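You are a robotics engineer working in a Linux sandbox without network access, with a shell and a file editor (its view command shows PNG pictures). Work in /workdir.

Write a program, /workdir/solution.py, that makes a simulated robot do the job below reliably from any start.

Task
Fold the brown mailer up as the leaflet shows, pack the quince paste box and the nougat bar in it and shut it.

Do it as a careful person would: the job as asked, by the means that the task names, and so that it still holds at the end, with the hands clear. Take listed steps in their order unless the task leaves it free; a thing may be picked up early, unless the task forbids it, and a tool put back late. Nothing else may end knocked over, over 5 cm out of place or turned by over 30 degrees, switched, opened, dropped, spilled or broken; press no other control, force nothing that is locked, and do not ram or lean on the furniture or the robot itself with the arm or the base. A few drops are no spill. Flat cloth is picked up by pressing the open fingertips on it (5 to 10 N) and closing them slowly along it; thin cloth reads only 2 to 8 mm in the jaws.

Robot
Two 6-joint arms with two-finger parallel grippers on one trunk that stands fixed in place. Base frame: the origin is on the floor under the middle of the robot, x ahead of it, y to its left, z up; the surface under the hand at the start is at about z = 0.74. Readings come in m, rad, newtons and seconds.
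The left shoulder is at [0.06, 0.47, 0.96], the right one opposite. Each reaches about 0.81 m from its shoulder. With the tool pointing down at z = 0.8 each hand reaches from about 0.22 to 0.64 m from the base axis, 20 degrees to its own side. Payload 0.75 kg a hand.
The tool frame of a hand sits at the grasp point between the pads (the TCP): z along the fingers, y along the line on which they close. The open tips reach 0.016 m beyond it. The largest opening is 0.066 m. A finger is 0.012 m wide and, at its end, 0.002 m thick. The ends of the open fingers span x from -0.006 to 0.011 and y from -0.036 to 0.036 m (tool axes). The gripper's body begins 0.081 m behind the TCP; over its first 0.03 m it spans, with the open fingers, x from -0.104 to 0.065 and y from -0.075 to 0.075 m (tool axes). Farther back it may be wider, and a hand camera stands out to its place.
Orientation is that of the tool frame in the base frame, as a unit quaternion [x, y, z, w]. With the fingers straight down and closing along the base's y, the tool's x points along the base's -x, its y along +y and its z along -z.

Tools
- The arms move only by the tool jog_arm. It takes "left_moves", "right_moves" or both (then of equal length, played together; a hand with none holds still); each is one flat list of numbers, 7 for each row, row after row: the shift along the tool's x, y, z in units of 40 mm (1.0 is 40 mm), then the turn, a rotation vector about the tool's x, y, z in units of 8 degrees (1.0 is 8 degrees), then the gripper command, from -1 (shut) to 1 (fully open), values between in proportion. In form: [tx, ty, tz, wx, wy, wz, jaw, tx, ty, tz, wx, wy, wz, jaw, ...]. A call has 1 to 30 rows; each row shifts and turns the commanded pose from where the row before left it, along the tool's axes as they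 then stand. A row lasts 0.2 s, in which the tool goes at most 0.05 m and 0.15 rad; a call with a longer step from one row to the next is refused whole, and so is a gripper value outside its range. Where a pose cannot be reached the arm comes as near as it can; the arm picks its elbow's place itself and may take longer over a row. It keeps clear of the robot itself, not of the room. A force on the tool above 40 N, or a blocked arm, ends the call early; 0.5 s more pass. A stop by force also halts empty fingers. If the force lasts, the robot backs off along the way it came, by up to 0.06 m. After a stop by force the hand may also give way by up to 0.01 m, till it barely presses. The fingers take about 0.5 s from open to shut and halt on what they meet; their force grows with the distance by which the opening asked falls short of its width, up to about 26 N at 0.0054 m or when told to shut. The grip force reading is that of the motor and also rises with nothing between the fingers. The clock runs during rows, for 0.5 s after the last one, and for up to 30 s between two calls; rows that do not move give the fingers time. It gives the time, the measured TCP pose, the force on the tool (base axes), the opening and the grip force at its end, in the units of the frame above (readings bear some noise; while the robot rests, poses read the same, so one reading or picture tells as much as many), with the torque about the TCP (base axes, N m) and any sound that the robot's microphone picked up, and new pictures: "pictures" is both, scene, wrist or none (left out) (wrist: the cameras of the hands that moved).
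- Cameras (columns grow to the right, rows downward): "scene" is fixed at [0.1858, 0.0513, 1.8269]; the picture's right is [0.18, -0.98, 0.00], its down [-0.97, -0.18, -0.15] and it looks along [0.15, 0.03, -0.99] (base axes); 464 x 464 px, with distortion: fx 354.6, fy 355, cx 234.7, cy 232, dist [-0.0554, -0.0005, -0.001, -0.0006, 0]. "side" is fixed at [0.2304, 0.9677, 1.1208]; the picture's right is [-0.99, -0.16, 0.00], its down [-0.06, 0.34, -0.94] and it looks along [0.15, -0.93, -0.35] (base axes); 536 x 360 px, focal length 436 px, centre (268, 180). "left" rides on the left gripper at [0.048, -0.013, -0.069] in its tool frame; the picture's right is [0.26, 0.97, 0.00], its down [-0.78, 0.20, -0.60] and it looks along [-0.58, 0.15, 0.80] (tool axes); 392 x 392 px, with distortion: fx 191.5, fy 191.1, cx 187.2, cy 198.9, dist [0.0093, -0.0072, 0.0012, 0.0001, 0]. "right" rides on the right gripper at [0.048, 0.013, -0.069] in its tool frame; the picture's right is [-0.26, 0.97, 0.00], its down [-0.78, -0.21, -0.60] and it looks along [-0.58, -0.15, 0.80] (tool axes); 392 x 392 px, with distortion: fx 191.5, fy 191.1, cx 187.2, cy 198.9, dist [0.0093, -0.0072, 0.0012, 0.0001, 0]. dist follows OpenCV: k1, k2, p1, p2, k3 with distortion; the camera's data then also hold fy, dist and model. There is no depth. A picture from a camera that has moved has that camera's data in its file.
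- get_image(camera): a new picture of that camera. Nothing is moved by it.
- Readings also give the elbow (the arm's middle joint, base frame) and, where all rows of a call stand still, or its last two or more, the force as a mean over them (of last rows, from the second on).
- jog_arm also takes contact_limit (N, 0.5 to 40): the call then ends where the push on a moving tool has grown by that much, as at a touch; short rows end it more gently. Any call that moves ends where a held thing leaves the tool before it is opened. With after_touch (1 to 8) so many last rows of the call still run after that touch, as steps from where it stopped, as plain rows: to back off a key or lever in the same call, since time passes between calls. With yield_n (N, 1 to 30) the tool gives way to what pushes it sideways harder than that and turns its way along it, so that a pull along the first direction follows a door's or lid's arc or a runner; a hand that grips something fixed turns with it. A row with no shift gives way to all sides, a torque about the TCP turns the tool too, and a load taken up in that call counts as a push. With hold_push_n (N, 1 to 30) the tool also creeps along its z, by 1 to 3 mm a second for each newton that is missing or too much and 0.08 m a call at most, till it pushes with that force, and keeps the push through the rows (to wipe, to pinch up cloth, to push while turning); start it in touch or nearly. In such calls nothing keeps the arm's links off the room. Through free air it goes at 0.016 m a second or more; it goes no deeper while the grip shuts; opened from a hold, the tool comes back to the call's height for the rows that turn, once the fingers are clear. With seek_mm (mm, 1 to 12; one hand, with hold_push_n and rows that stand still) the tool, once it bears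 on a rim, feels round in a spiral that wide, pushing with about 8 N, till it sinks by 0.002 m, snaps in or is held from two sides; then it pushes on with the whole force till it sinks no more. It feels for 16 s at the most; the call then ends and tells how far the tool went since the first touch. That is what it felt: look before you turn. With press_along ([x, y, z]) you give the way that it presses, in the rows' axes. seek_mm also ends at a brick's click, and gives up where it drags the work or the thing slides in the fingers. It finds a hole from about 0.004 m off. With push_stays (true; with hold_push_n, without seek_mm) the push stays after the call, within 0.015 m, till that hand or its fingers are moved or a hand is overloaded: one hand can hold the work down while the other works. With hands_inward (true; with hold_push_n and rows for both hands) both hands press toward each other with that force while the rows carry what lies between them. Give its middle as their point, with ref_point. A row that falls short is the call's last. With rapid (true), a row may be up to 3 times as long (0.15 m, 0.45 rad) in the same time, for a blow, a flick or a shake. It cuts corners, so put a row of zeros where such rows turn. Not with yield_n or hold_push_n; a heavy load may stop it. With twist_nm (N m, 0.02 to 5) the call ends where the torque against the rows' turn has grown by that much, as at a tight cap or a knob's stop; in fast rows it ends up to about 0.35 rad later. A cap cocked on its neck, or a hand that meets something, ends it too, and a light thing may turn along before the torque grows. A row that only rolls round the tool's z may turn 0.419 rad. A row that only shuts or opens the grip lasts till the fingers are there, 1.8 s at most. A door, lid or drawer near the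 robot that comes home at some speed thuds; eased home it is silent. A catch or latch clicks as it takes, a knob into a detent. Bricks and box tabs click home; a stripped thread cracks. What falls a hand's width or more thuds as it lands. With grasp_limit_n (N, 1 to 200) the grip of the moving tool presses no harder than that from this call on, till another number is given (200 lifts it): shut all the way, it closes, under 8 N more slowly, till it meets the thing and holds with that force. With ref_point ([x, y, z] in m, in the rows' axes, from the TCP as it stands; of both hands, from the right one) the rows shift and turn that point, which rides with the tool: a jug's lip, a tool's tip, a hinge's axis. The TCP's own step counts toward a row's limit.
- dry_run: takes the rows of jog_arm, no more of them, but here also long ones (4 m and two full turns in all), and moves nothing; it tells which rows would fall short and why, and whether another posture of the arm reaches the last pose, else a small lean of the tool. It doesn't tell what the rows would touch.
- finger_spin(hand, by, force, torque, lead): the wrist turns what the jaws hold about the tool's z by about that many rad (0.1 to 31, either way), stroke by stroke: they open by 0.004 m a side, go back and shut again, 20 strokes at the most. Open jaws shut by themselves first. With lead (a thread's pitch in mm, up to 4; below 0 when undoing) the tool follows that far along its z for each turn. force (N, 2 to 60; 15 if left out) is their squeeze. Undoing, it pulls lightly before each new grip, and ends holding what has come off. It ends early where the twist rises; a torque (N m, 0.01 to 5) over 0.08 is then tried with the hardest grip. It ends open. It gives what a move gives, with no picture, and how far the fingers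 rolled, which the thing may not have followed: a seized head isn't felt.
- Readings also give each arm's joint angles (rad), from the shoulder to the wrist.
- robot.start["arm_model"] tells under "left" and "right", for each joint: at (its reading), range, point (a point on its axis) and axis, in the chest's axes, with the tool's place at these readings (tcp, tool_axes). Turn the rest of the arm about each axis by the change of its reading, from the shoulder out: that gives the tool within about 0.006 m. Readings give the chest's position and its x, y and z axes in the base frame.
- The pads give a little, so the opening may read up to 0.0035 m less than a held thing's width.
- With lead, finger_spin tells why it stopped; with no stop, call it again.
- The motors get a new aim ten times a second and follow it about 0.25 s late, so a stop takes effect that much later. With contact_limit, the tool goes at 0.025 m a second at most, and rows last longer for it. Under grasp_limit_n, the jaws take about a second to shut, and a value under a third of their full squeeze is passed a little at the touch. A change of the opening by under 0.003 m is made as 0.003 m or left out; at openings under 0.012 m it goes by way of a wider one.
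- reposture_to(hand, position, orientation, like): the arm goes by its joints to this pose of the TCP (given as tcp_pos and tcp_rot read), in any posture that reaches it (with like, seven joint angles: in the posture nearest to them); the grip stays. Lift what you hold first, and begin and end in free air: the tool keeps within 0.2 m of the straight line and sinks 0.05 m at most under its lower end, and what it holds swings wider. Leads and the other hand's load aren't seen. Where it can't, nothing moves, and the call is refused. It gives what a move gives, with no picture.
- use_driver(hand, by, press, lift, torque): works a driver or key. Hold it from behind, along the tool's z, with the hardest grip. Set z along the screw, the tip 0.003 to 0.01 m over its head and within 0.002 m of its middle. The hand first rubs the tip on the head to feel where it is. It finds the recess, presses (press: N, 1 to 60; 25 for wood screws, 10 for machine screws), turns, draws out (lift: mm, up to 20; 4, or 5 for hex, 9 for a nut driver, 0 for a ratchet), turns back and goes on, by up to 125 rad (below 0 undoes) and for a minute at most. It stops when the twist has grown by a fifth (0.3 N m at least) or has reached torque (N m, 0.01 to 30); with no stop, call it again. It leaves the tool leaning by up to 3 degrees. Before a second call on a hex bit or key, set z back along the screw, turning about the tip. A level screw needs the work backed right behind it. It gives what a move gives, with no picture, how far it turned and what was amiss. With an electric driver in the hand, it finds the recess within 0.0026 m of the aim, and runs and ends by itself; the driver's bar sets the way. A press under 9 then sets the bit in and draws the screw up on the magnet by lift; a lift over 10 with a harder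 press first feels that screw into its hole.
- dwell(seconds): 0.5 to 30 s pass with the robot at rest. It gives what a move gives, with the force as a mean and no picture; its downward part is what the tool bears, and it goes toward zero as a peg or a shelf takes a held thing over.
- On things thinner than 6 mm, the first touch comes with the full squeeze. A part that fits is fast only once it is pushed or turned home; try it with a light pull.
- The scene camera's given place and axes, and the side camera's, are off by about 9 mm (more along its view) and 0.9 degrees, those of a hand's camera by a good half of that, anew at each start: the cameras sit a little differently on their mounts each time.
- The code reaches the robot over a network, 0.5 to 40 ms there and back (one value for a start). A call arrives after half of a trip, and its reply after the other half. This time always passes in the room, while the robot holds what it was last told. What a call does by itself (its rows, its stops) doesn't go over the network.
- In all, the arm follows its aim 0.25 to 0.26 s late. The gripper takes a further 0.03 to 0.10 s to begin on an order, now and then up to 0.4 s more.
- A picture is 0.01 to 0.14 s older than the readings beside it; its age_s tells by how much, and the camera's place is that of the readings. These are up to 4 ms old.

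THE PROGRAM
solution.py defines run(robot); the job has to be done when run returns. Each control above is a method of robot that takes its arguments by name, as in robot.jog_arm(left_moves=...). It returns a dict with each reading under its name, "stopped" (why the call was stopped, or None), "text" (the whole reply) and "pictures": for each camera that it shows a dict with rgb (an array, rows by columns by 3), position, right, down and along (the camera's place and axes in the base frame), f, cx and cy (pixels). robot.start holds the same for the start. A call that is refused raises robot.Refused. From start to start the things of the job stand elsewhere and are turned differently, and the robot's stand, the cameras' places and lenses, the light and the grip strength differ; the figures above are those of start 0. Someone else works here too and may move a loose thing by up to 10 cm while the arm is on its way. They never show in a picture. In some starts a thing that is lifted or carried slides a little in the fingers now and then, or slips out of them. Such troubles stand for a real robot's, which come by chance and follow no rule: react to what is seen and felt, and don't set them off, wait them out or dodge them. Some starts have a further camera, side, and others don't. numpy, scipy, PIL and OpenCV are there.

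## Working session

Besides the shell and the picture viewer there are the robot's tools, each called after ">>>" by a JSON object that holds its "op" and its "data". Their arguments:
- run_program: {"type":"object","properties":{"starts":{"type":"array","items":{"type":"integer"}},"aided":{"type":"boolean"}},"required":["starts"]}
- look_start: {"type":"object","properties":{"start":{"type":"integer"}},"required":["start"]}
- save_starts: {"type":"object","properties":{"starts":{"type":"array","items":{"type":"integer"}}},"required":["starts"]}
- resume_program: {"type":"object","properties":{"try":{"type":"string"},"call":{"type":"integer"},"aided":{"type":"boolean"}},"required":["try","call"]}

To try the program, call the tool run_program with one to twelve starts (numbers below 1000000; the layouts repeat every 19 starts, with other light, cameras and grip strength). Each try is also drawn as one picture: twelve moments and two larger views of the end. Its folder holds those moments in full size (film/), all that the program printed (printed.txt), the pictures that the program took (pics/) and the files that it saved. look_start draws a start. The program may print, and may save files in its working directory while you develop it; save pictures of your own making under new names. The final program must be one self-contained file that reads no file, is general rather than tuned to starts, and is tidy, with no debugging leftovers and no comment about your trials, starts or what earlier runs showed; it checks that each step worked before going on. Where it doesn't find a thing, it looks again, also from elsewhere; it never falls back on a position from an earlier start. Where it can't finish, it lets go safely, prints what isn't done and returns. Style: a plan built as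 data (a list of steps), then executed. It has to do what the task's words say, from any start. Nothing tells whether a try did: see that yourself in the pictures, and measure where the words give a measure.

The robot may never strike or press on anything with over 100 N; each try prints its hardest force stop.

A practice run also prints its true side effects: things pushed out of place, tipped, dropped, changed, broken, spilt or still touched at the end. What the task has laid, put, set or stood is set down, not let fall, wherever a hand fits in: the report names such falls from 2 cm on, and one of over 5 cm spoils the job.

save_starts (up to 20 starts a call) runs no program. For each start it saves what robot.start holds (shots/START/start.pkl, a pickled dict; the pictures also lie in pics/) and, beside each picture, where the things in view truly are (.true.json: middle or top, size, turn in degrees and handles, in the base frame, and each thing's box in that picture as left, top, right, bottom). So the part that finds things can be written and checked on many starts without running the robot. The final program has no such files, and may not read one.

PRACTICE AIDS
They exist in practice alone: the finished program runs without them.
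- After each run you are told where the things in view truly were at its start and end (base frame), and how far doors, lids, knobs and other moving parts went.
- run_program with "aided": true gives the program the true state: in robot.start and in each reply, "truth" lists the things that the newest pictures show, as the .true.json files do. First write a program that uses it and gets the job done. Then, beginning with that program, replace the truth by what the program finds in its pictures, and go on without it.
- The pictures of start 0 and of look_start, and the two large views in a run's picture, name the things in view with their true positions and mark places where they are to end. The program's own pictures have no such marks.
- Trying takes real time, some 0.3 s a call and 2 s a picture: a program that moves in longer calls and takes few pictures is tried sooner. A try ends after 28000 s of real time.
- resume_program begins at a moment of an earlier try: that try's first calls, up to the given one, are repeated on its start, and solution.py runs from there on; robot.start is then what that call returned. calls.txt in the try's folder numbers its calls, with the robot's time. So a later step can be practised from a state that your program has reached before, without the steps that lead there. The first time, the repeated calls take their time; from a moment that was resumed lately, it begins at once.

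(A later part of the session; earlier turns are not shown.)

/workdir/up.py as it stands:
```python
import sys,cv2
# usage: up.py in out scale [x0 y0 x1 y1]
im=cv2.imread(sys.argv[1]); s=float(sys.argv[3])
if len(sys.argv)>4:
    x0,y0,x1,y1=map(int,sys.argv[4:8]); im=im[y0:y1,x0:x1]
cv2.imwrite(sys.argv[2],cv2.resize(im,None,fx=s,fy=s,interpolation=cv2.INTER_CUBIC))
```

View /workdir/v/a.png

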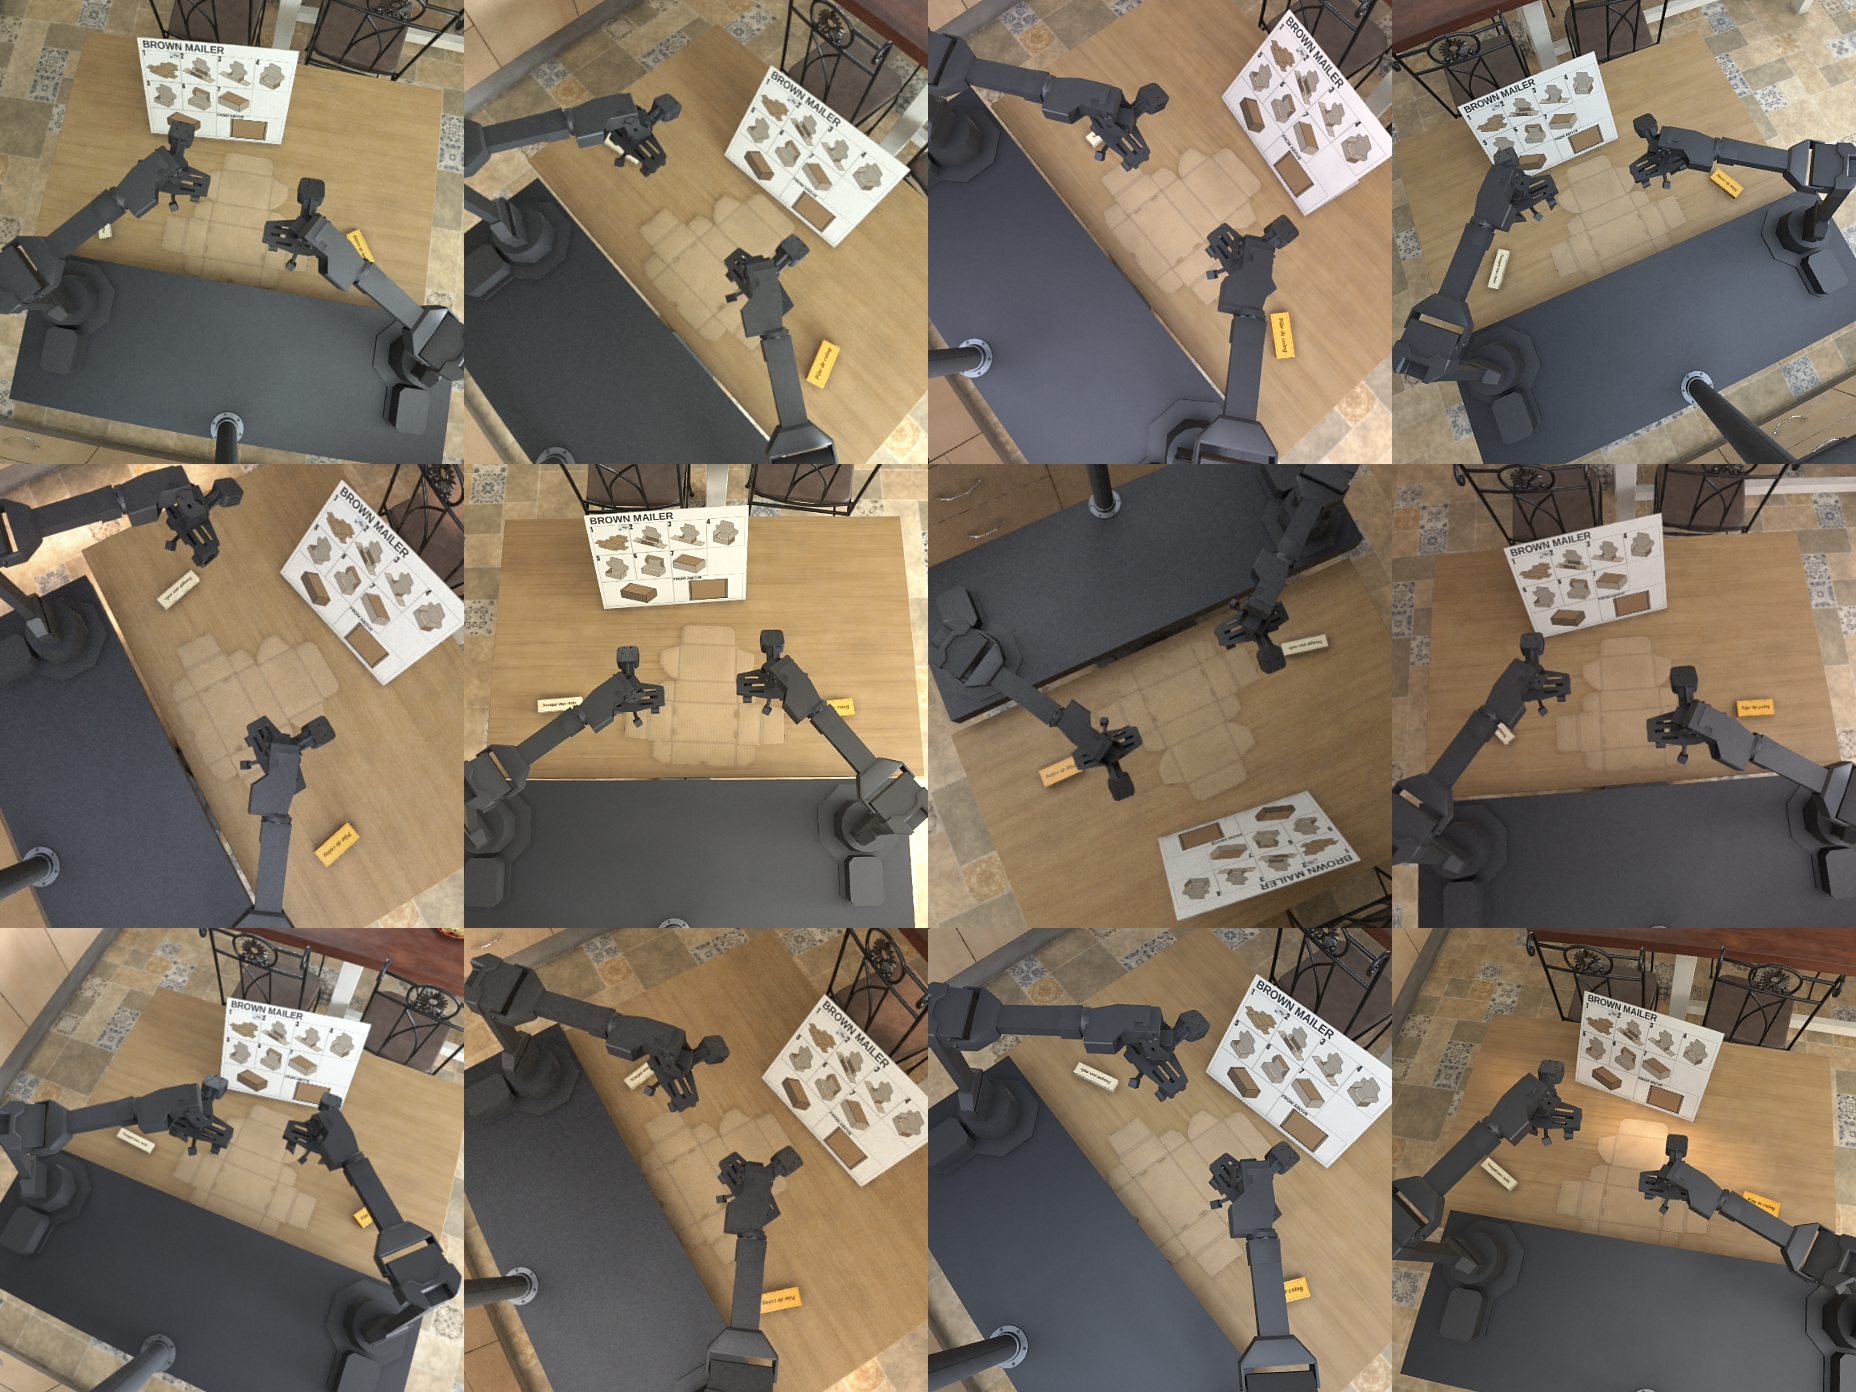

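View /workdir/v/b.png

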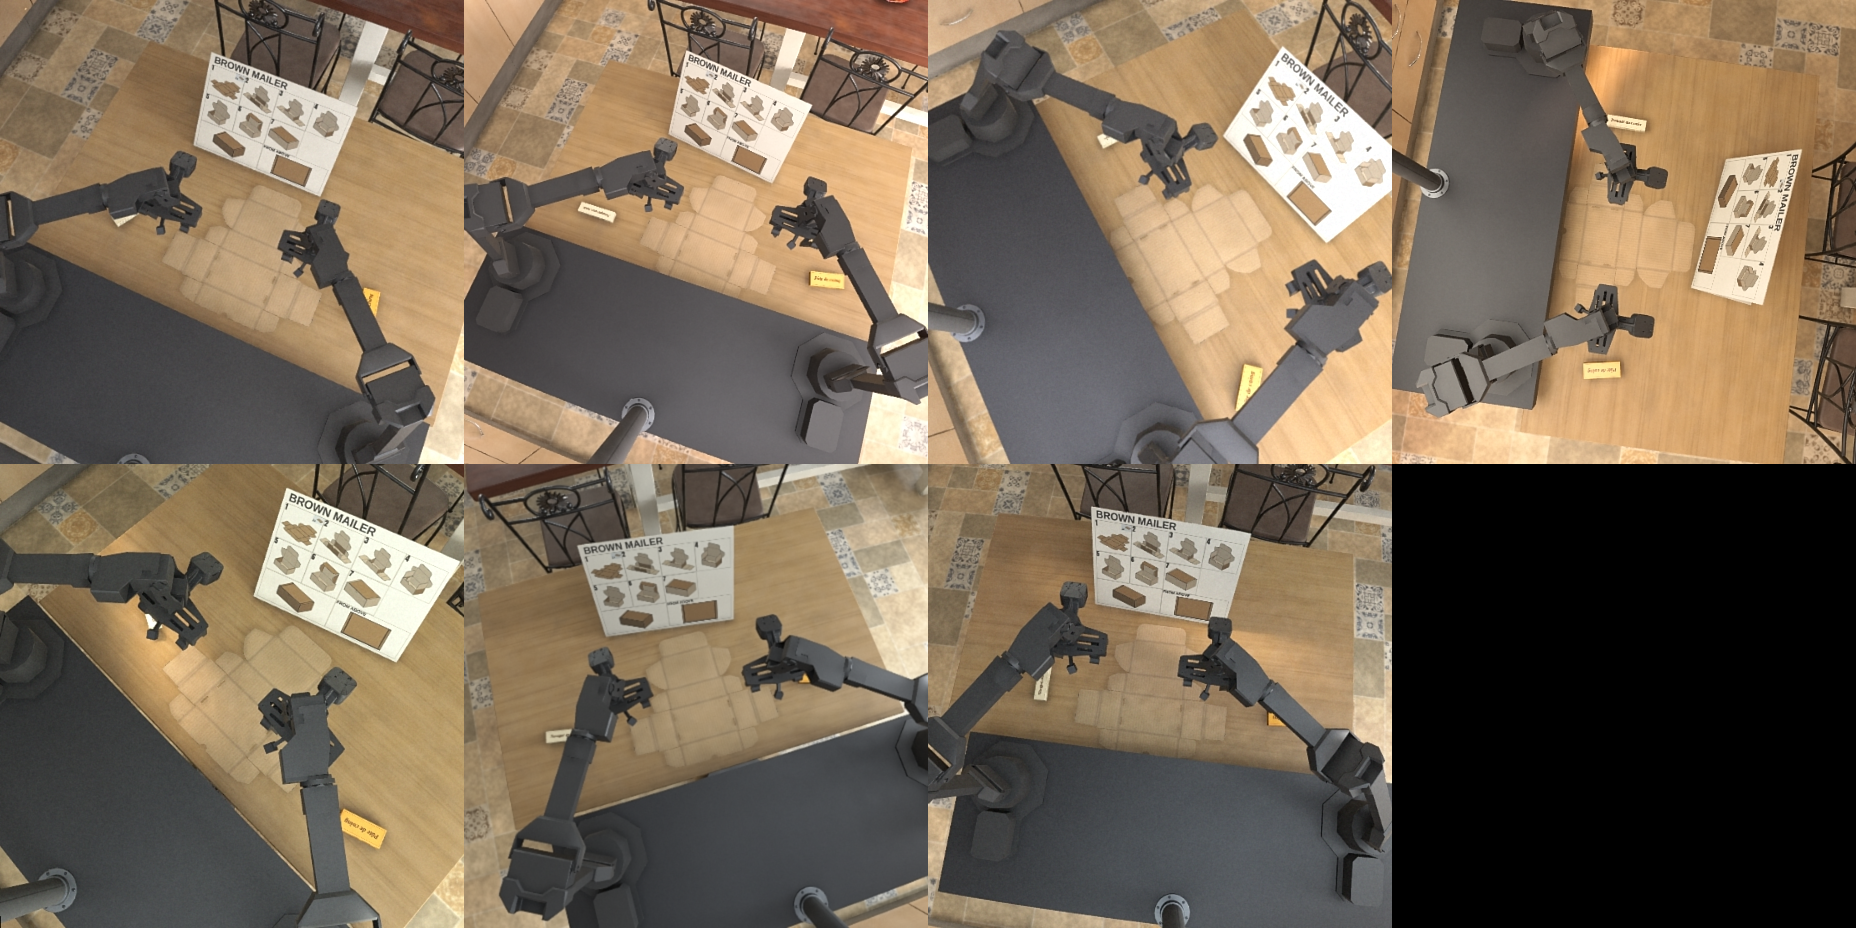

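```bash
cd /workdir; cat > solution.py <<'E'
import numpy as np, json, pickle, os
from scipy.spatial.transform import Rotation as Rot
def rows_to(p0,R0,p1,R1,jaw,vmax=0.04,wmax=0.13):
    dr=Rot.from_matrix(R0.T@R1).as_rotvec()
    n=int(max(1,np.ceil(np.linalg.norm(p1-p0)/vmax),np.ceil(np.linalg.norm(dr)/wmax)))
    out=[];R=R0
    for i in range(n):
        out+=list(R.T@(p1-p0)/n/0.04)+list(dr/n/np.radians(8))+[jaw]
        R=R@Rot.from_rotvec(dr/n).as_matrix()
    return [float(v) for v in out]
def run(robot):
    print(os.getcwd(), os.listdir('.'), os.path.exists('/workdir/up.py'))
    print([m for m in dir(robot) if not m.startswith('_')])
    r=robot.start
    print(json.dumps(r['truth'])[:300])
    cmd={h:(np.array(r[h+'_tcp_pos']),Rot.from_quat(r[h+'_tcp_rot']).as_matrix()) for h in('left','right')}
    D=np.diag([-1.,1,-1])
    def go(h,p,R,jaw=1,pic='none'):
        rows=rows_to(*cmd[h],np.array(p),R,jaw)
        r=robot.jog_arm(**{h+'_moves':rows},pictures=pic)
        cmd[h]=(np.array(p),R)
        Rm=Rot.from_quat(r[h+'_tcp_rot']).as_matrix()
        print(h,p,'err',np.round((np.array(r[h+'_tcp_pos'])-p)*1000,1),np.round(np.degrees(Rot.from_matrix(Rm@R.T).as_rotvec()),2),r[h+'_contact_force'],r['stopped'],r['clock'],r[h+'_joint angles'])
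        return r
    def Ry(a): return Rot.from_euler('y',a,degrees=True).as_matrix()
    print(robot.dry_run(left_moves=[0,0,10,0,0,0,1])['text'])
    print(robot.dry_run(left_moves=[-30,0,0,0,0,0,1])['text'])
    r=go('right',[0.33,-0.35,1.05],D)
    print(r['text']); print(list(r))
    r=go('left',[0.36,0.40,1.05],D,pic='scene')
    for y in (0.2,0.1,0.0):
        go('left',[0.60,y,0.98],Ry(-18)@D,pic='wrist')
    for y in (0.18,0.03):
        go('left',[0.56,y,0.88],Ry(-18)@D,pic='wrist')
    for x,y in ((0.40,0.08),(0.25,0.08),(0.25,0.2),(0.38,0.2),(0.52,0.1)):
        go('left',[x,y,0.88],Ry(20)@D,pic='wrist')
    go('left',[0.35,0.08,0.98],Ry(30)@D,pic='wrist')
    go('left',[0.35,0.08,0.98],Ry(30)@D,jaw=-1)
    for i in range(3):
        r=go('left',[0.35,0.08,0.98],Ry(30)@D,jaw=-1,pic='wrist' if i==2 else 'none')
    print(r['text'])
E
```

```text
(no output)
```

>>> {"op": "run_program", "data": {"starts": [0], "aided": true}}

```text
start 0: the program ran to its end; ended at 24 s after 19 calls; force stops 0; side effects: none; picture: runs/002_start0/film.png
truly, at the start (base frame, m): brown mailer middle [0.297, 0.061, 0.741], turned -89.0 degrees; quince paste box middle [0.348, -0.318, 0.749], turned 33.0 degrees; brown mailer inside top [0.301, 0.061, 0.743], turned -89.0 degrees; nougat bar middle [0.305, 0.479, 0.749], turned 19.0 degrees; brown mailer left back ear middle [0.383, 0.177, 0.741], turned to 0.0 degrees (shut 90.0, open 0.0); brown mailer left wall top middle [0.295, 0.221, 0.741], turned to 0.0 degrees (shut 90.0, open 0.0); brown mailer left outer wall middle [0.296, 0.186, 0.741], turned to -0.0 degrees (shut 90.0, open 0.0); brown mailer left inner wall middle [0.295, 0.255, 0.741], turned to 0.0 degrees (shut 90.0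, open 0.0); brown mailer left lid wing middle [0.471, 0.168, 0.741], turned to 0.0 degrees (shut 90.0, open 0.0); brown mailer right outer wall middle [0.299, -0.064, 0.741], turned to -0.0 degrees (shut 90.0, open 0.0); brown mailer right wall top middle [0.299, -0.099, 0.741], turned to 0.0 degrees (shut 90.0, open 0.0); brown mailer right inner wall middle [0.3, -0.133, 0.741], turned to 0.0 degrees (shut 90.0, open 0.0); brown mailer right front ear middle [0.212, -0.055, 0.741], turned to -0.0 degrees (shut 90.0, open 0.0); brown mailer back wall middle [0.385, 0.062, 0.741], turned to -0.0 degrees (shut 90.0, open 0.0); brown mailer left front ear middle [0.209, 0.175, 0.741], turned to -0.0 degrees (shut 90.0, open 0.0); brown mailer right back ear middle [0.385, -0.053, 0.741], turned to 0.0 degrees (shut 90.0, open 0.0)
truly, at the end (base frame, m): brown mailer middle [0.297, 0.061, 0.741], turned -89.0 degrees; quince paste box middle [0.348, -0.318, 0.749], turned 33.0 degrees; brown mailer inside top [0.301, 0.061, 0.743], turned -89.0 degrees; nougat bar middle [0.305, 0.479, 0.749], turned 19.0 degrees; brown mailer left inner wall middle [0.295, 0.255, 0.741], turned to 0.0 degrees (shut 90.0, open 0.0); brown mailer left wall top middle [0.295, 0.221, 0.741], turned to 0.0 degrees (shut 90.0, open 0.0); brown mailer left back ear middle [0.383, 0.177, 0.741], turned to 0.0 degrees (shut 90.0, open 0.0); brown mailer left outer wall middle [0.296, 0.186, 0.741], turned to -0.0 degrees (shut 90.0, open 0.0); brown mailer left lid wing middle [0.471, 0.168, 0.741], turned to 0.0 degrees (shut 90.0, open 0.0); brown mailer left front ear middle [0.209, 0.175, 0.741], turned to -0.0 degrees (shut 90.0, open 0.0); brown mailer back wall middle [0.385, 0.062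, 0.741], turned to -0.0 degrees (shut 90.0, open 0.0); brown mailer lid middle [0.472, 0.063, 0.741], turned to -0.0 degrees (shut 90.0, open 0.0); brown mailer front wall middle [0.21, 0.06, 0.741], turned to 0.0 degrees (shut 90.0, open 0.0); brown mailer tuck flap middle [0.554, 0.064, 0.741], turned to -0.0 degrees (shut 90.0, open 0.0); brown mailer right inner wall middle [0.3, -0.133, 0.741], turned to 0.0 degrees (shut 90.0, open 0.0); brown mailer right back ear middle [0.385, -0.053, 0.741], turned to 0.0 degrees (shut 90.0, open 0.0)
truly, parts that move: brown mailer left back ear turns from 90 (shut) to 0 (open) degrees: 0 at the start, 0 to 0 on the way, 0 at the end; brown mailer left wall top turns from 90 (shut) to 0 (open) degrees: 0 at the start, 0 to 0 on the way, 0 at the end; brown mailer left outer wall turns from 90 (shut) to 0 (open) degrees: -0 at the start, -0 to -0 on the way, -0 at the end; brown mailer left inner wall turns from 90 (shut) to 0 (open) degrees: 0 at the start, 0 to 0 on the way, 0 at the end; brown mailer left lid wing turns from 90 (shut) to 0 (open) degrees: 0 at the start, 0 to 0 on the way, 0 at the end; brown mailer right outer wall turns from 90 (shut) to 0 (open) degrees: -0 at the start, -0 to -0 on the way, -0 at the end; brown mailer right wall top turns from 90 (shut) to 0 (open) degrees: 0 at the start, 0 to 0 on the way, 0 at the end; brown mailer right inner wall turns from 90 (shut) to 0 (open) degrees: 0 at the start, 0 to 0 on the way, 0 at the end
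 [7.1, -1.6, -2.1] None 10.1 [0.278, 0.49, 0.0, 1.557, -0.106, 0.819, 0.34]
left [0.56, 0.03, 0.88] err [ -2.3 167.1   2.4] [-0.58  0.05  0.02] [-6.9, 4.2, -0.2] None 11.5 [0.557, 0.644, 0.0, 1.237, -0.185, 0.997, 0.637]
left [0.4, 0.08, 0.88] err [  1.7 164.  -12.2] [ 0.68  0.39 -0.12] [5.4, -2.9, -2.3] None 13.2 [0.506, 0.527, 0.0, 1.508, 0.161, 1.429, 0.456]
left [0.25, 0.08, 0.88] err [  4.6 166.5  -2.6] [ 0.77  0.28 -0.25] [3.9, -4.0, 0.3] None 14.6 [0.709, 0.166, 0.0, 2.053, 0.232, 1.213, 0.593]
left [0.25, 0.2, 0.88] err [  2.2 162.   -3.6] [-0.04  0.28 -0.23] [5.3, -1.7, -1.0] None 15.7 [0.393, -0.009, 0.0, 2.295, 0.143, 1.19, 0.312]
left [0.38, 0.2, 0.88] err [ -2.1 163.5   1.9] [-0.47 -0.55 -0.03] [-4.4, 2.0, -0.6] None 17.1 [0.267, 0.297, 0.0, 1.834, 0.098, 1.339, 0.227]
left [0.52, 0.1, 0.88] err [  0.4 166.9   1.7] [-0.13 -0.42 -0.09] [-8.3, 3.1, -0.6] None 18.6 [0.367, 0.869, 0.0, 0.829, 0.124, 1.763, 0.368]
left [0.35, 0.08, 0.98] err [  3.9 166.6  -7.6] [ 0.33  0.27 -0.09] [6.3, -4.2, -0.3] None 20.2 [0.517, 0.368, 0.0, 1.452, 0.253, 1.789, 0.511]
left [0.35, 0.08, 0.98] err [  1.1 166.8  -7. ] [0.36 0.74 0.02] [6.1, -3.2, 0.4] None 21.3 [0.518, 0.363, 0.0, 1.459, 0.258, 1.792, 0.515]
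left [0.35, 0.08, 0.98] err [  1.  166.9  -7. ] [0.36 0.74 0.02] [5.2, -3.8, 0.5] None 22.1 [0.518, 0.363, 0.0, 1.461, 0.258, 1.792, 0.515]
left [0.35, 0.08, 0.98] err [  0.9 166.9  -7. ] [0.36 0.74 0.02] [5.2, -3.5, -0.5] None 22.8 [0.518, 0.363, 0.0, 1.461, 0.258, 1.792, 0.515]
left [0.35, 0.08, 0.98] err [  0.8 166.9  -6.9] [ 0.33  0.74 -0.09] [6.6, -3.1, 0.4] None 23.5 [0.518, 0.363, 0.0, 1.461, 0.258, 1.792, 0.515]
clock: 23.5
left_tcp_pos: [0.3508, 0.2469, 0.9731]
left_tcp_rot: [0.0, 0.964, 0.003, -0.265]
left_contact_force: [6.6, -3.1, 0.4]
left_mean force: [5.79, -3.14, 0.35]
left_ft_torque: [0.0, 0.06, -0.06]
left_grip_width: 0.0
left_grasp_force: 20.3
left_joint angles: [0.518, 0.363, 0.0, 1.461, 0.258, 1.792, 0.515]
left_elbow: [0.201, 0.39, 1.2189]
right_tcp_pos: [0.3315, -0.35, 1.0454]
right_tcp_rot: [0.001, 1.0, 0.003, -0.006]
right_contact_force: [1.3, 0.4, 0.9]
right_mean force: [1.71, 0.69, -0.06]
right_ft_torque: [-0.03, 0.04, 0.0]
right_grip_width: 0.066
right_grasp_force: 0.1
right_joint angles: [0.41, -0.197, 0.0, 1.838, 0.01, 1.511, 0.41]
right_elbow: [0.0601, -0.4699, 1.266]
left joints allow a turn about the tool's z of: [3.491, -2.443]
chest position: [-0.0001, 0.0, 0.96]
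chest axes: [[1.0, 0.0, 0.0], [0.0, 1.0, 0.0], [0.0, 0.0, 1.0]]
```

```bash
cd /workdir/runs/002_start0; ls . pics; head -c 3500 printed.txt; cat calls.txt | cut -c1-250 | head -12
```

```text
.:
calls.txt
film
film.png
pics
printed.txt
solution.py

pics:
000_left.json
000_left.png
000_right.json
000_right.png
000_scene.json
000_scene.png
000_side.json
000_side.png
004_scene.json
004_scene.png
005_left.json
005_left.png
006_left.json
006_left.png
007_left.json
007_left.png
008_left.json
008_left.png
010_left.json
010_left.png
011_left.json
011_left.png
012_left.json
012_left.png
013_left.json
013_left.png
015_left.json
015_left.png
016_left.json
016_left.png
017_left.json
017_left.png
022_left.json
022_left.png
/workdir/runs/002_start0 ['.link', 'solution.py', 'printed.txt', 'pics'] True
['Refused', 'start']
[{"name": "brown mailer", "centre": [0.297, 0.061, 0.741], "size": [0.186, 0.113, 0.003], "yaw": -89.0, "tilt": 0, "foot_top_z": [0.74, 0.743]}, {"name": "quince paste box", "centre": [0.348, -0.318, 0.749], "size": [0.11, 0.046, 0.019], "yaw": 33.0, "tilt": 0, "foot_top_z": [0.74, 0.759]}, {"name":
every row is in reach
left hand would fall short: row 1 (row 1: the arm is stretched; short by 1.036 m and 0.0 rad; no clear posture reaches the last pose from here)
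right [0.33, -0.35, 1.05] err [ 2.5  1.8 -4.8] [0.11 0.8  0.  ] [5.3, 1.7, 2.5] None 2.2 [0.415, -0.19, 0.0, 1.829, 0.007, 1.515, 0.414]
clock: 2.2
left_tcp_pos: [0.3608, 0.2117, 1.0451]
left_tcp_rot: [0.0, 1.0, 0.003, -0.005]
left_contact_force: [0.2, 0.4, 0.8]
left_ft_torque: [0.07, 0.01, 0.03]
left_grip_width: 0.066
left_grasp_force: 0.1
left_joint angles: [0.709, 0.133, 0.0, 1.454, 0.003, 1.567, 0.707]
left_elbow: [0.1351, 0.4061, 1.249]
right_tcp_pos: [0.3325, -0.3482, 1.0452]
right_tcp_rot: [0.0, 1.0, 0.001, -0.007]
right_contact_force: [5.3, 1.7, 2.5]
right_ft_torque: [-0.1, 0.13, -0.02]
right_grip_width: 0.066
right_grasp_force: 0.0
right_joint angles: [0.415, -0.19, 0.0, 1.829, 0.007, 1.515, 0.414]
right_elbow: [0.062, -0.4689, 1.2661]
right joints allow a turn about the tool's z of: [2.618, -3.316]
chest position: [-0.0001, 0.0, 0.96]
chest axes: [[1.0, 0.0, 0.0], [0.0, 1.0, 0.0], [0.0, 0.0, 1.0]]
['stopped', 'text', 'clock', 'left_tcp_pos', 'left_tcp_rot', 'left_contact_force', 'left_ft_torque', 'left_grip_width', 'left_grasp_force', 'left_joint angles', 'left_elbow', 'right_tcp_pos', 'right_tcp_rot', 'right_contact_force', 'right_ft_torque', 'right_grip_width', 'right_grasp_force', 'right_joint angles', 'right_elbow', "right joints allow a turn about the tool's z of", 'chest position', 'chest axes', 'truth', 'pictures']
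left [0.36, 0.4, 1.05] err [ 2.8 -1.4 -4.5] [ 0.    1.03 -0.11] [5.5, -1.7, 1.9] None 3.9 [0.229, -0.147, 0.0, 1.784, 0.003, 1.52, 0.227]
left [0.6, 0.2, 0.98] err [0.7 1.4 2.8] [-0.47  0.17  0.04] [-9.1, 5.2, -2.2] None 6.2 [0.508, 0.77, 0.0, 0.672, -0.143, 1.426, 0.51]
left [0.6, 0.1, 0.98] err [ 1.  67.5 -0.8] [-0.23  0.39 -0.04] [-6.1, 3.6, -1.1] None 7.5 [0.56, 0.969, 0.0, 0.302, -0.157, 1.607, 0.532]
left [0.6, 0.0, 0.98] err [  1.  167.   -2.1] [-0.11  0.51 -0.02] [-4.8, 3.4, -1.1] None 8.2 [0.562, 0.974, 0.0, 0.297, -0.159, 1.609, 0.532]
left [0.56, 0.18, 0.88] err [ -0.6 163.3 -12.3] [-0.11  1.45 -0.02] [7.1, -1.6, -2.1] None 10.1 [0.278, 0.49, 0.0, 1.557, -0.106, 0.819, 0.34]
left [0.56, 0.03, 0.88] err [ -2.3 167.1   2.4] [-0.58  0.05  0.02] [-6.9, 4.2, -0.2] None 11.5 [0.557, 0.644, 0.0, 1.237, -0.185, 0.997, 0.637]
left [0.4, 0.08, 0.88] err [  1.7 164.  -12.2] [ 0.68  0.39 -0.12] [5.4, -2.9, -2.3] None 13.2 [0.506, 0.527, 0.0, 1.508, 0.161, 1.429, 0.456]
left [0.25, 0.08, 0.88] err [  4.6 166.5  -2.6] [ 0.77  0.28 -0.25] [3.9, -4.0, 0.3] None 14.6 [0.709, 0.166, 0.0, 2.053, 0.232, 1.213, 0.593]
left [0.25, 0.2, 0.88] err [  2.2 162.   -3.6] [-0.04  0.28 -0.23] [5.3, -1.7, -1.0] None 15.7 [0.393, -0.009, 0.0, 2.295, 0.143, 1.19, 0.312]
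left [0.38, 0.2, 0.88] err [ -2.1 163.5   1.9] [-0.47 -0.55 -0.03] [-4.4, 2.0, -0.6] None 17.1 [0.267, 0.297, 0.0, 1.834, 0.098, 1.339, 0.227]
left [0.52, 0.1, 0.88] err [  0.4 166.9   1.7] [-0.13 -0.42 -0.09] [-8.3, 3.1, -0.6] None 18.6 [0.367, 0.869, 0.0, 0.829, 0.124, 1.763, 0.368]
left [0.35, 0.08, 0.98] e1 0.1 s dry_run
2 0.1 s dry_run
3 2.2 s jog_arm
4 3.9 s jog_arm
5 6.2 s jog_arm
6 7.5 s jog_arm
7 8.2 s jog_arm
8 10.1 s jog_arm
9 11.5 s jog_arm
10 13.2 s jog_arm
11 14.6 s jog_arm
12 15.7 s jog_arm
```

```bash
cd /workdir; cat > mont.py <<'E'
import sys,cv2,numpy as np
# usage: mont.py out cols scale files...   (suffix :r rotates 180)
out,cols,s=sys.argv[1],int(sys.argv[2]),float(sys.argv[3])
ims=[]
for f in sys.argv[4:]:
    rot=f.endswith(':r'); f=f[:-2] if rot else f
    im=cv2.imread(f)
    if rot: im=im[::-1,::-1].copy()
    im=cv2.resize(im,None,fx=s,fy=s,interpolation=cv2.INTER_CUBIC if s>1 else cv2.INTER_AREA)
    cv2.putText(im,f.split('/')[-1][:-4],(3,14),0,0.5,(0,255,255),1)
    ims.append(im)
H=max(i.shape[0] for i in ims);W=max(i.shape[1] for i in ims)
ims=[cv2.copyMakeBorder(i,0,H-i.shape[0],0,W-i.shape[1],0) for i in ims]
while len(ims)%cols: ims.append(np.zeros((H,W,3),np.uint8))
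cv2.imwrite(out,np.vstack([np.hstack(ims[i:i+cols]) for i in range(0,len(ims),cols)]))
E
P=runs/002_start0/pics; python3 mont.py v/a.png 3 1.3 $P/005_left.png:r $P/006_left.png:r $P/010_left.png:r $P/011_left.png:r $P/012_left.png:r $P/022_left.png:r
```

```text
(no output)
```

View /workdir/v/a.png

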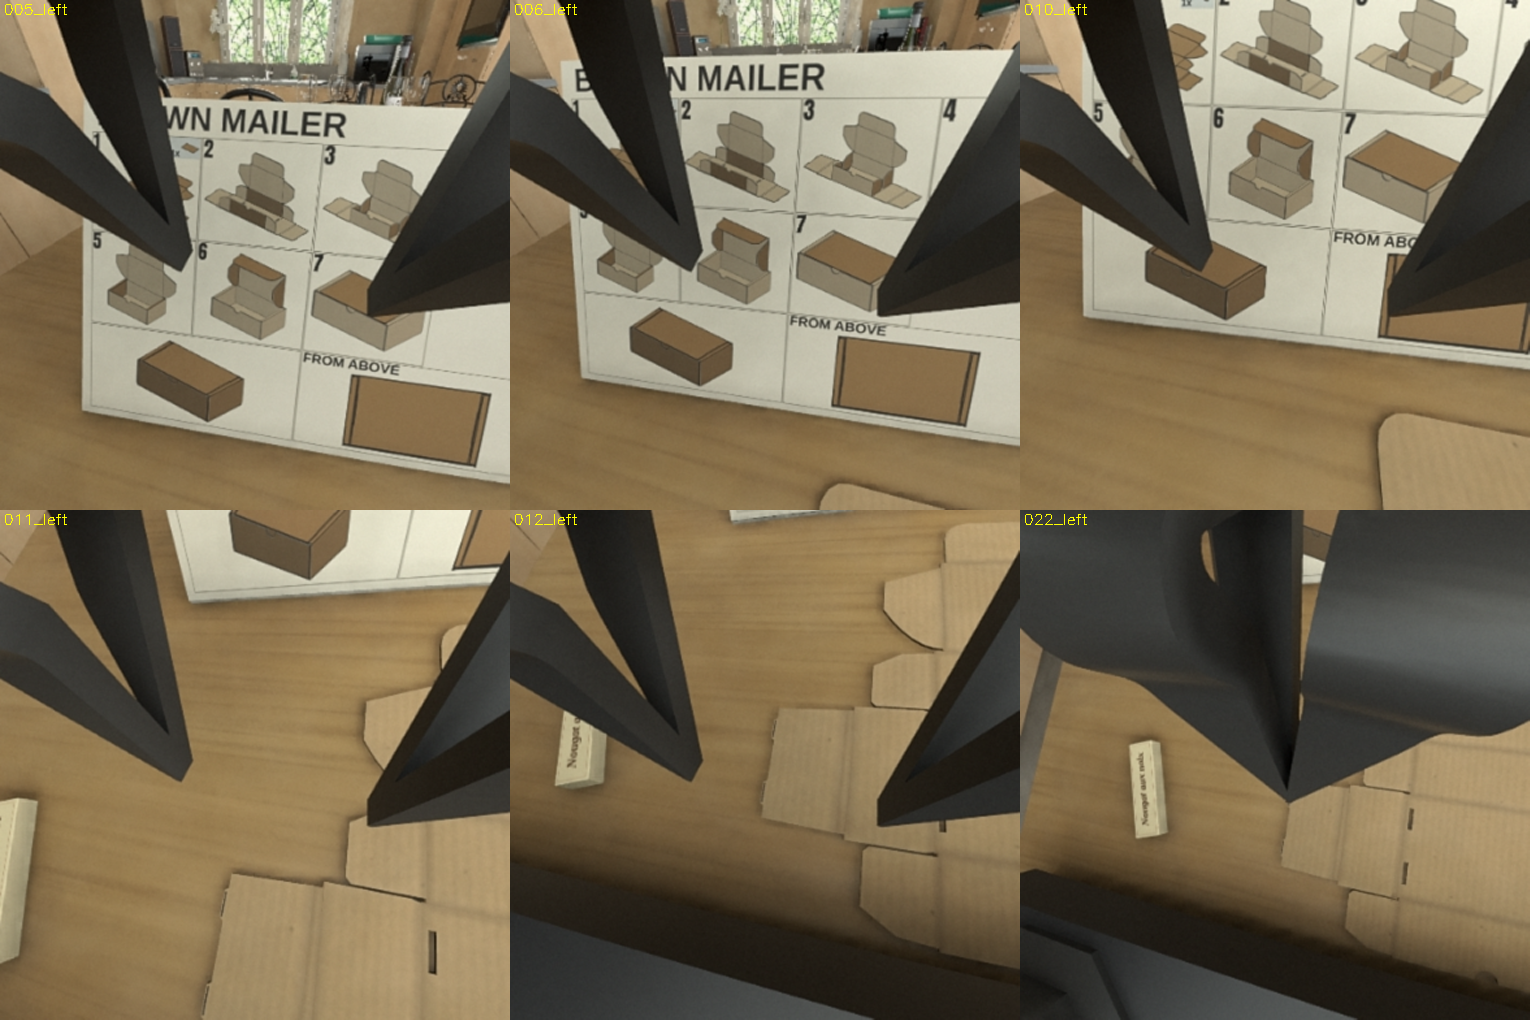

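```bash
cd /workdir; cat > lib.py <<'E'
import numpy as np, json, pickle
from scipy.spatial.transform import Rotation as Rot
np.set_printoptions(precision=3,suppress=True,linewidth=160)
D=np.diag([-1.,1,-1])
def rx(a): return Rot.from_euler('x',a,degrees=True).as_matrix()
def ry(a): return Rot.from_euler('y',a,degrees=True).as_matrix()
def rz(a): return Rot.from_euler('z',a,degrees=True).as_matrix()
def lean(az,tilt,roll=0):
    """tool leaning by tilt so that the fingers point toward azimuth az; roll about the vertical first"""
    a=np.radians(az); ax=np.array([np.sin(a),-np.cos(a),0])
    return Rot.from_rotvec(ax*np.radians(tilt)).as_matrix()@rz(roll)@D
TIP=0.016
def tip(p,R): return np.array(p,float)-R[:,2]*TIP
class Rig:
    def __init__(s,robot,log=True):
        s.robot=robot; s.r=robot.start; s.log=[]; s.verbose=log
        s.cmd={h:s.meas(h) for h in('left','right')}
        s.jaw={h:(1. if s.r[h+'_grip_width']>0.06 else -1.) for h in('left','right')}
    def meas(s,h): return np.array(s.r[h+'_tcp_pos']),Rot.from_quat(s.r[h+'_tcp_rot']).as_matrix()
    def rows(s,h,wps,v,w):
        p0,R0=s.cmd[h];jaw=s.jaw[h];out=[]
        for wp in wps:
            p1=np.array(wp[0],float);R1=wp[1]; jaw=wp[2] if len(wp)>2 and wp[2] is not None else jaw
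            dr=Rot.from_matrix(R0.T@R1).as_rotvec()
            n=int(max(1,np.ceil(np.linalg.norm(p1-p0)/v-1e-6),np.ceil(np.linalg.norm(dr)/w-1e-6)))
            R=R0
            for i in range(n):
                out.append([float(x) for x in list(R.T@(p1-p0)/n/0.04)+list(dr/n/np.radians(8))+[jaw]])
                R=R@Rot.from_rotvec(dr/n).as_matrix()
            p0,R0=p1,R1
        return out,(p0,R0),jaw
    def move(s,left=None,right=None,v=0.04,w=0.13,pic='none',tag='',**kw):
        rows={}
        for h,wps in(('left',left),('right',right)):
            if wps: rows[h],s.cmd[h],s.jaw[h]=s.rows(h,wps,v,w)
        n=max(map(len,rows.values()))
        for h in rows: rows[h]+=[[0.]*6+[s.jaw[h]]]*(n-len(rows[h]))
        for i in range(0,n,30):
            s.r=s.robot.jog_arm(**{h+'_moves':sum(rows[h][i:i+30],[]) for h in rows},pictures=pic if i+30>=n else 'none',**kw)
            if s.r['stopped']: break
        s.note(tag,list(rows))
        if s.r['stopped']:
            for h in rows: s.cmd[h]=s.meas(h)
        return s.r
    def sync(s,h,p,R):
        s.r=s.robot.reposture_to(hand=h,position=[float(x) for x in p],orientation=[float(x) for x in Rot.from_matrix(R).as_quat()])
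        s.cmd[h]=(np.array(p,float),R); s.note('sync',[h])
    def note(s,tag,hands):
        s.log.append((tag,s.r,{h:s.cmd[h] for h in s.cmd}))
        if not s.verbose: return
        t=f"{s.r['clock']:.1f} {tag}"
        for h in hands:
            p,R=s.meas(h)
            t+=f" {h[0].upper()} tip{np.round((p+R[:,2]*TIP)*1000,1)} e{np.round((p-s.cmd[h][0])*1000,1)} F{s.r[h+'_contact_force']} w{s.r[h+'_grip_width']*1000:.1f}"
        if s.r['stopped']: t+=' STOP '+str(s.r['stopped'])[:100]
        ex=[l for l in s.r['text'].split('\n') if 'sound' in l or 'short' in l or 'hear' in l]
        print(t,*ex)
        if 'truth' in s.r and s.verbose>1: print('     ',s.angles())
    def angles(s):
        o=''
        for t in s.r['truth']:
            n=t['name']
            if n=='brown mailer': o=f"M{t['centre']} y{t['yaw']} t{t['tilt']} "+o
            elif 'now' in t and abs(t['now'])>0.5: o+=' '+''.join(w[0] for w in n.split()[2:]).upper()+f"={t['now']:.0f}"
        return o
    def mailer(s):
        t=[t for t in s.r['truth'] if t['name']=='brown mailer'][0]
        return np.array(t['centre'][:2]+[0.74]),rz(t['yaw']+90)
    def save(s): pickle.dump(s.log,open('log.pkl','wb'))
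E
cat > solution.py <<'E'
import sys; sys.path.insert(0,'/workdir')
from lib import *
def run(robot):
    g=Rig(robot)
    g.sync('right',[0.33,-0.35,1.0],D)
    P=[0.27,0.70,0.97]
    g.sync('left',P,D)
    for roll,jaw in((0,1),(0,-1),(90,-1),(90,1)):
        R=rz(roll+9)@D
        R=Rot.from_rotvec(np.radians(20)*np.array([0.987,0.16,0])).as_matrix()@R
        g.move(left=[(P,R,jaw)]*5)
        r=robot.get_image(camera='side'); g.log.append(('side',r,None))
    g.move(left=[([0.33,0.35,1.0],D,1)])
    c,M=np.array([0.297,0.061,0.74]),rz(1)
    for h,sg in(('left',1),('right',-1)):
        for (x,y,z),az,t,roll in [((0,.1,.2),180,20,0),((0.05,.05,.1),180,30,0),((0.17,.1,.1),180,30,0),((0,.15,.08),-90,30,0),((0,.1,.1),-90,10,-90),((0,.12,.1),-90,30,90),((0.05,.1,.12),-90,30,180),((0,0,.1),-90,30,0),((0,0.02,.05),-90,30,-45)]:
            R=lean(az*sg,t,roll*sg)
            p=c+M@np.array([x,y*sg,z])
            g.move(**{h:[(tip(p,R),R,1)]},pic='wrist',tag='cal')
            print(g.r[h+'_joint angles'])
        g.move(**{h:[(g.cmd[h][0]+[0,0,0.1],g.cmd[h][1]),([0.33,0.35*sg,1.0],D)]})
    g.save()
E
```

```text
(no output)
```

>>> {"op": "run_program", "data": {"starts": [0], "aided": true}}

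```text
start 0: the program ran to its end; ended at 69 s after 31 calls; force stops 0; side effects: none; picture: runs/003_start0/film.png
truly, at the start (base frame, m): brown mailer middle [0.297, 0.061, 0.741], turned -89.0 degrees; quince paste box middle [0.348, -0.318, 0.749], turned 33.0 degrees; brown mailer inside top [0.301, 0.061, 0.743], turned -89.0 degrees; nougat bar middle [0.305, 0.479, 0.749], turned 19.0 degrees; brown mailer left back ear middle [0.383, 0.177, 0.741], turned to 0.0 degrees (shut 90.0, open 0.0); brown mailer left wall top middle [0.295, 0.221, 0.741], turned to 0.0 degrees (shut 90.0, open 0.0); brown mailer left outer wall middle [0.296, 0.186, 0.741], turned to -0.0 degrees (shut 90.0, open 0.0); brown mailer left inner wall middle [0.295, 0.255, 0.741], turned to 0.0 degrees (shut 90.0, open 0.0); brown mailer left lid wing middle [0.471, 0.168, 0.741], turned to 0.0 degrees (shut 90.0, open 0.0); brown mailer right outer wall middle [0.299, -0.064, 0.741], turned to -0.0 degrees (shut 90.0, open 0.0); brown mailer right wall top middle [0.299, -0.099, 0.741], turned to 0.0 degrees (shut 90.0, open 0.0); brown mailer right inner wall middle [0.3, -0.133, 0.741], turned to 0.0 degrees (shut 90.0, open 0.0); brown mailer right front ear middle [0.212, -0.055, 0.741], turned to -0.0 degrees (shut 90.0, open 0.0); brown mailer back wall middle [0.385, 0.062, 0.741], turned to -0.0 degrees (shut 90.0, open 0.0); brown mailer left front ear middle [0.209, 0.175, 0.741], turned to -0.0 degrees (shut 90.0, open 0.0); brown mailer right back ear middle [0.385, -0.053, 0.741], turned to 0.0 degrees (shut 90.0, open 0.0)
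truly, at the end (base frame, m): brown mailer middle [0.297, 0.061, 0.741], turned -89.0 degrees; quince paste box middle [0.348, -0.318, 0.749], turned 33.0 degrees; brown mailer inside top [0.301, 0.061, 0.743], turned -89.0 degrees; nougat bar middle [0.305, 0.479, 0.749], turned 19.0 degrees; brown mailer left inner wall middle [0.295, 0.255, 0.741], turned to 0.0 degrees (shut 90.0, open 0.0); brown mailer left wall top middle [0.295, 0.221, 0.741], turned to 0.0 degrees (shut 90.0, open 0.0); brown mailer left outer wall middle [0.296, 0.186, 0.741], turned to -0.0 degrees (shut 90.0, open 0.0); brown mailer left back ear middle [0.383, 0.177, 0.741], turned to 0.0 degrees (shut 90.0, open 0.0); brown mailer left front ear middle [0.209, 0.175, 0.741], turned to -0.0 degrees (shut 90.0, open 0.0); brown mailer left lid wing middle [0.471, 0.168, 0.741], turned to 0.0 degrees (shut 90.0, open 0.0); brown mailer back wall middle [0.385, 0.062, 0.741], turned to -0.0 degrees (shut 90.0, open 0.0); brown mailer lid middle [0.472, 0.063, 0.741], turned to -0.0 degrees (shut 90.0, open 0.0); brown mailer front wall middle [0.21, 0.06, 0.741], turned to 0.0 degrees (shut 90.0, open 0.0); mailer leaflet middle [0.717, 0.19, 0.873], turned -85.0 degrees; brown mailer tuck flap middle [0.554, 0.064, 0.741], turned to -0.0 degrees (shut 90.0, open 0.0)
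truly, parts that move: brown mailer left back ear turns from 90 (shut) to 0 (open) degrees: 0 at the start, 0 to 0 on the way, 0 at the end; brown mailer left wall top turns from 90 (shut) to 0 (open) degrees: 0 at the start, 0 to 0 on the way, 0 at the end; brown mailer left outer wall turns from 90 (shut) to 0 (open) degrees: -0 at the start, -0 to -0 on the way, -0 at the end; brown mailer left inner wall turns from 90 (shut) to 0 (open) degrees: 0 at the start, 0 to 0 on the way, 0 at the end; brown mailer left lid wing turns from 90 (shut) to 0 (open) degrees: 0 at the start, 0 to 0 on the way, 0 at the end; brown mailer right outer wall turns from 90 (shut) to 0 (open) degrees: -0 at the start, -0 to -0 on the way, -0 at the end; brown mailer right wall top turns from 90 (shut) to 0 (open) degrees: 0 at the start, 0 to 0 on the way, 0 at the end; brown mailer right inner wall turns from 90 (shut) to 0 (open) degrees: 0 at the start, 0 to 0 on the way, 0 at the end
, 0.314, 0.0, 2.03, 0.735, 0.49, 0.188]
43.3 cal L tip[285.8  87.6 782.9] e[-10.8   6.7  -7.2] F[1.0, -0.7, 2.8] w66.0
[0.876, 0.419, 0.0, 2.082, 1.007, 0.4, -0.939]
46.0  L tip[336.9 354.  965.5] e[  6.4   4.1 -18.5] F[0.4, 0.1, -3.5] w66.0
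48.1 cal R tip[296.3 -45.7 930.7] e[-2.4 -6.5 -9.3] F[-5.8, -7.1, -1.6] w66.0
[0.942, 0.654, 0.0, 1.014, 0.278, 1.695, 0.946]
49.5 cal R tip[332.1  -4.4 852.9] e[-16.2 -16.   13.1] F[-0.8, -1.1, 1.0] w66.0 right hand out of reach, approached as far as the arm can: row 4 (row 4: joint 2 at its end (1 is at the shoulder); short by 0.03 m and 0.035 rad)
[0.897, 1.227, 0.0, 0.218, 0.407, 2.0, 1.016]
50.3 cal R tip[336.1  -6.7 853.1] e[-133.    29.5   13.3] F[-0.4, -0.6, 1.3] w66.0 right hand out of reach, approached as far as the arm can: row 1 (row 1: joint 2 at its end (1 is at the shoulder); short by 0.028 m and 0.0 rad)
[0.888, 1.232, 0.0, 0.206, 0.408, 2.005, 1.012]
52.4 cal R tip[188.3 -54.4 822.2] e[-110.8   35.8    2.8] F[3.0, 5.6, -2.1] w66.0 right hand out of reach, approached as far as the arm can: row 6 (row 6: the arm would meet the robot's body; short by 0.021 m and 0.087 rad)
[1.175, 0.283, 0.0, 2.08, 0.485, 0.428, 0.759]
55.5 cal R tip[188.1  -4.6 850.2] e[-110.3   35.5   10.3] F[-2.4, -7.2, 0.5] w66.0
[1.281, 0.487, 0.0, 1.541, 0.056, 1.021, -0.319]
61.2 cal R tip[188.5 -23.6 839.2] e[-110.1   36.7   -0.2] F[2.9, 5.5, -1.3] w66.0
[1.206, 0.318, 0.0, 1.944, 0.375, 0.515, 2.473]
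62.9 cal R tip[206.9 -16.2 854.3] e[-141.3   22.9   -5.2] F[-2.6, -4.1, 0.8] w66.0 right hand out of reach, approached as far as the arm can: row 6 (row 6: joint 6 at its end (1 is at the shoulder); short by 0.003 m and 0.087 rad)
[1.166, 0.316, 0.0, 1.89, 0.389, 0.56, 3.056]
65.3 cal R tip[179.7  -1.6 842.8] e[-116.9  -61.9    3.1] F[0.4, 1.2, 3.5] w66.0 right hand out of reach, approached as far as the arm can: row 9 (row 9: the arm would meet the robot's body; short by 0.003 m and 0.087 rad)
[1.246, 0.342, 0.0, 1.904, 0.375, 0.48, 2.105]
66.0 cal R tip[179.6  -1.8 842.5] e[-117.3  -42.1   52.8] F[1.4, 1.3, 3.0] w66.0 right hand out of reach, approached as far as the arm can: row 1 (row 1: the arm would meet the robot's body; short by 0.008 m and 0.105 rad)
[1.246, 0.342, 0.0, 1.904, 0.375, 0.48, 2.105]
69.0  R tip[   2.7 -106.2 1130.8] e[-320.5  235.9  142.9] F[-0.1, 0.4, -3.8] w66.0 right hand out of reach, approached as far as the arm can: row 12 (row 12: joint 6 at its end (1 is at the shoulder); short by 0.032 m and 0.07 rad)
```

```bash
cd /workdir; ls runs runs/*3_start0/pics | grep -v json
```

```text
runs:
002_start0
003_start0

runs/003_start0/pics:
000_left.png
000_right.png
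000_scene.png
000_side.png
005_side.png
007_side.png
010_side.png
012_side.png
015_left.png
016_left.png
017_left.png
018_left.png
020_left.png
021_left.png
023_left.png
024_left.png
026_left.png
028_right.png
030_right.png
031_right.png
032_right.png
033_right.png
035_right.png
037_right.png
038_right.png
039_right.png
```

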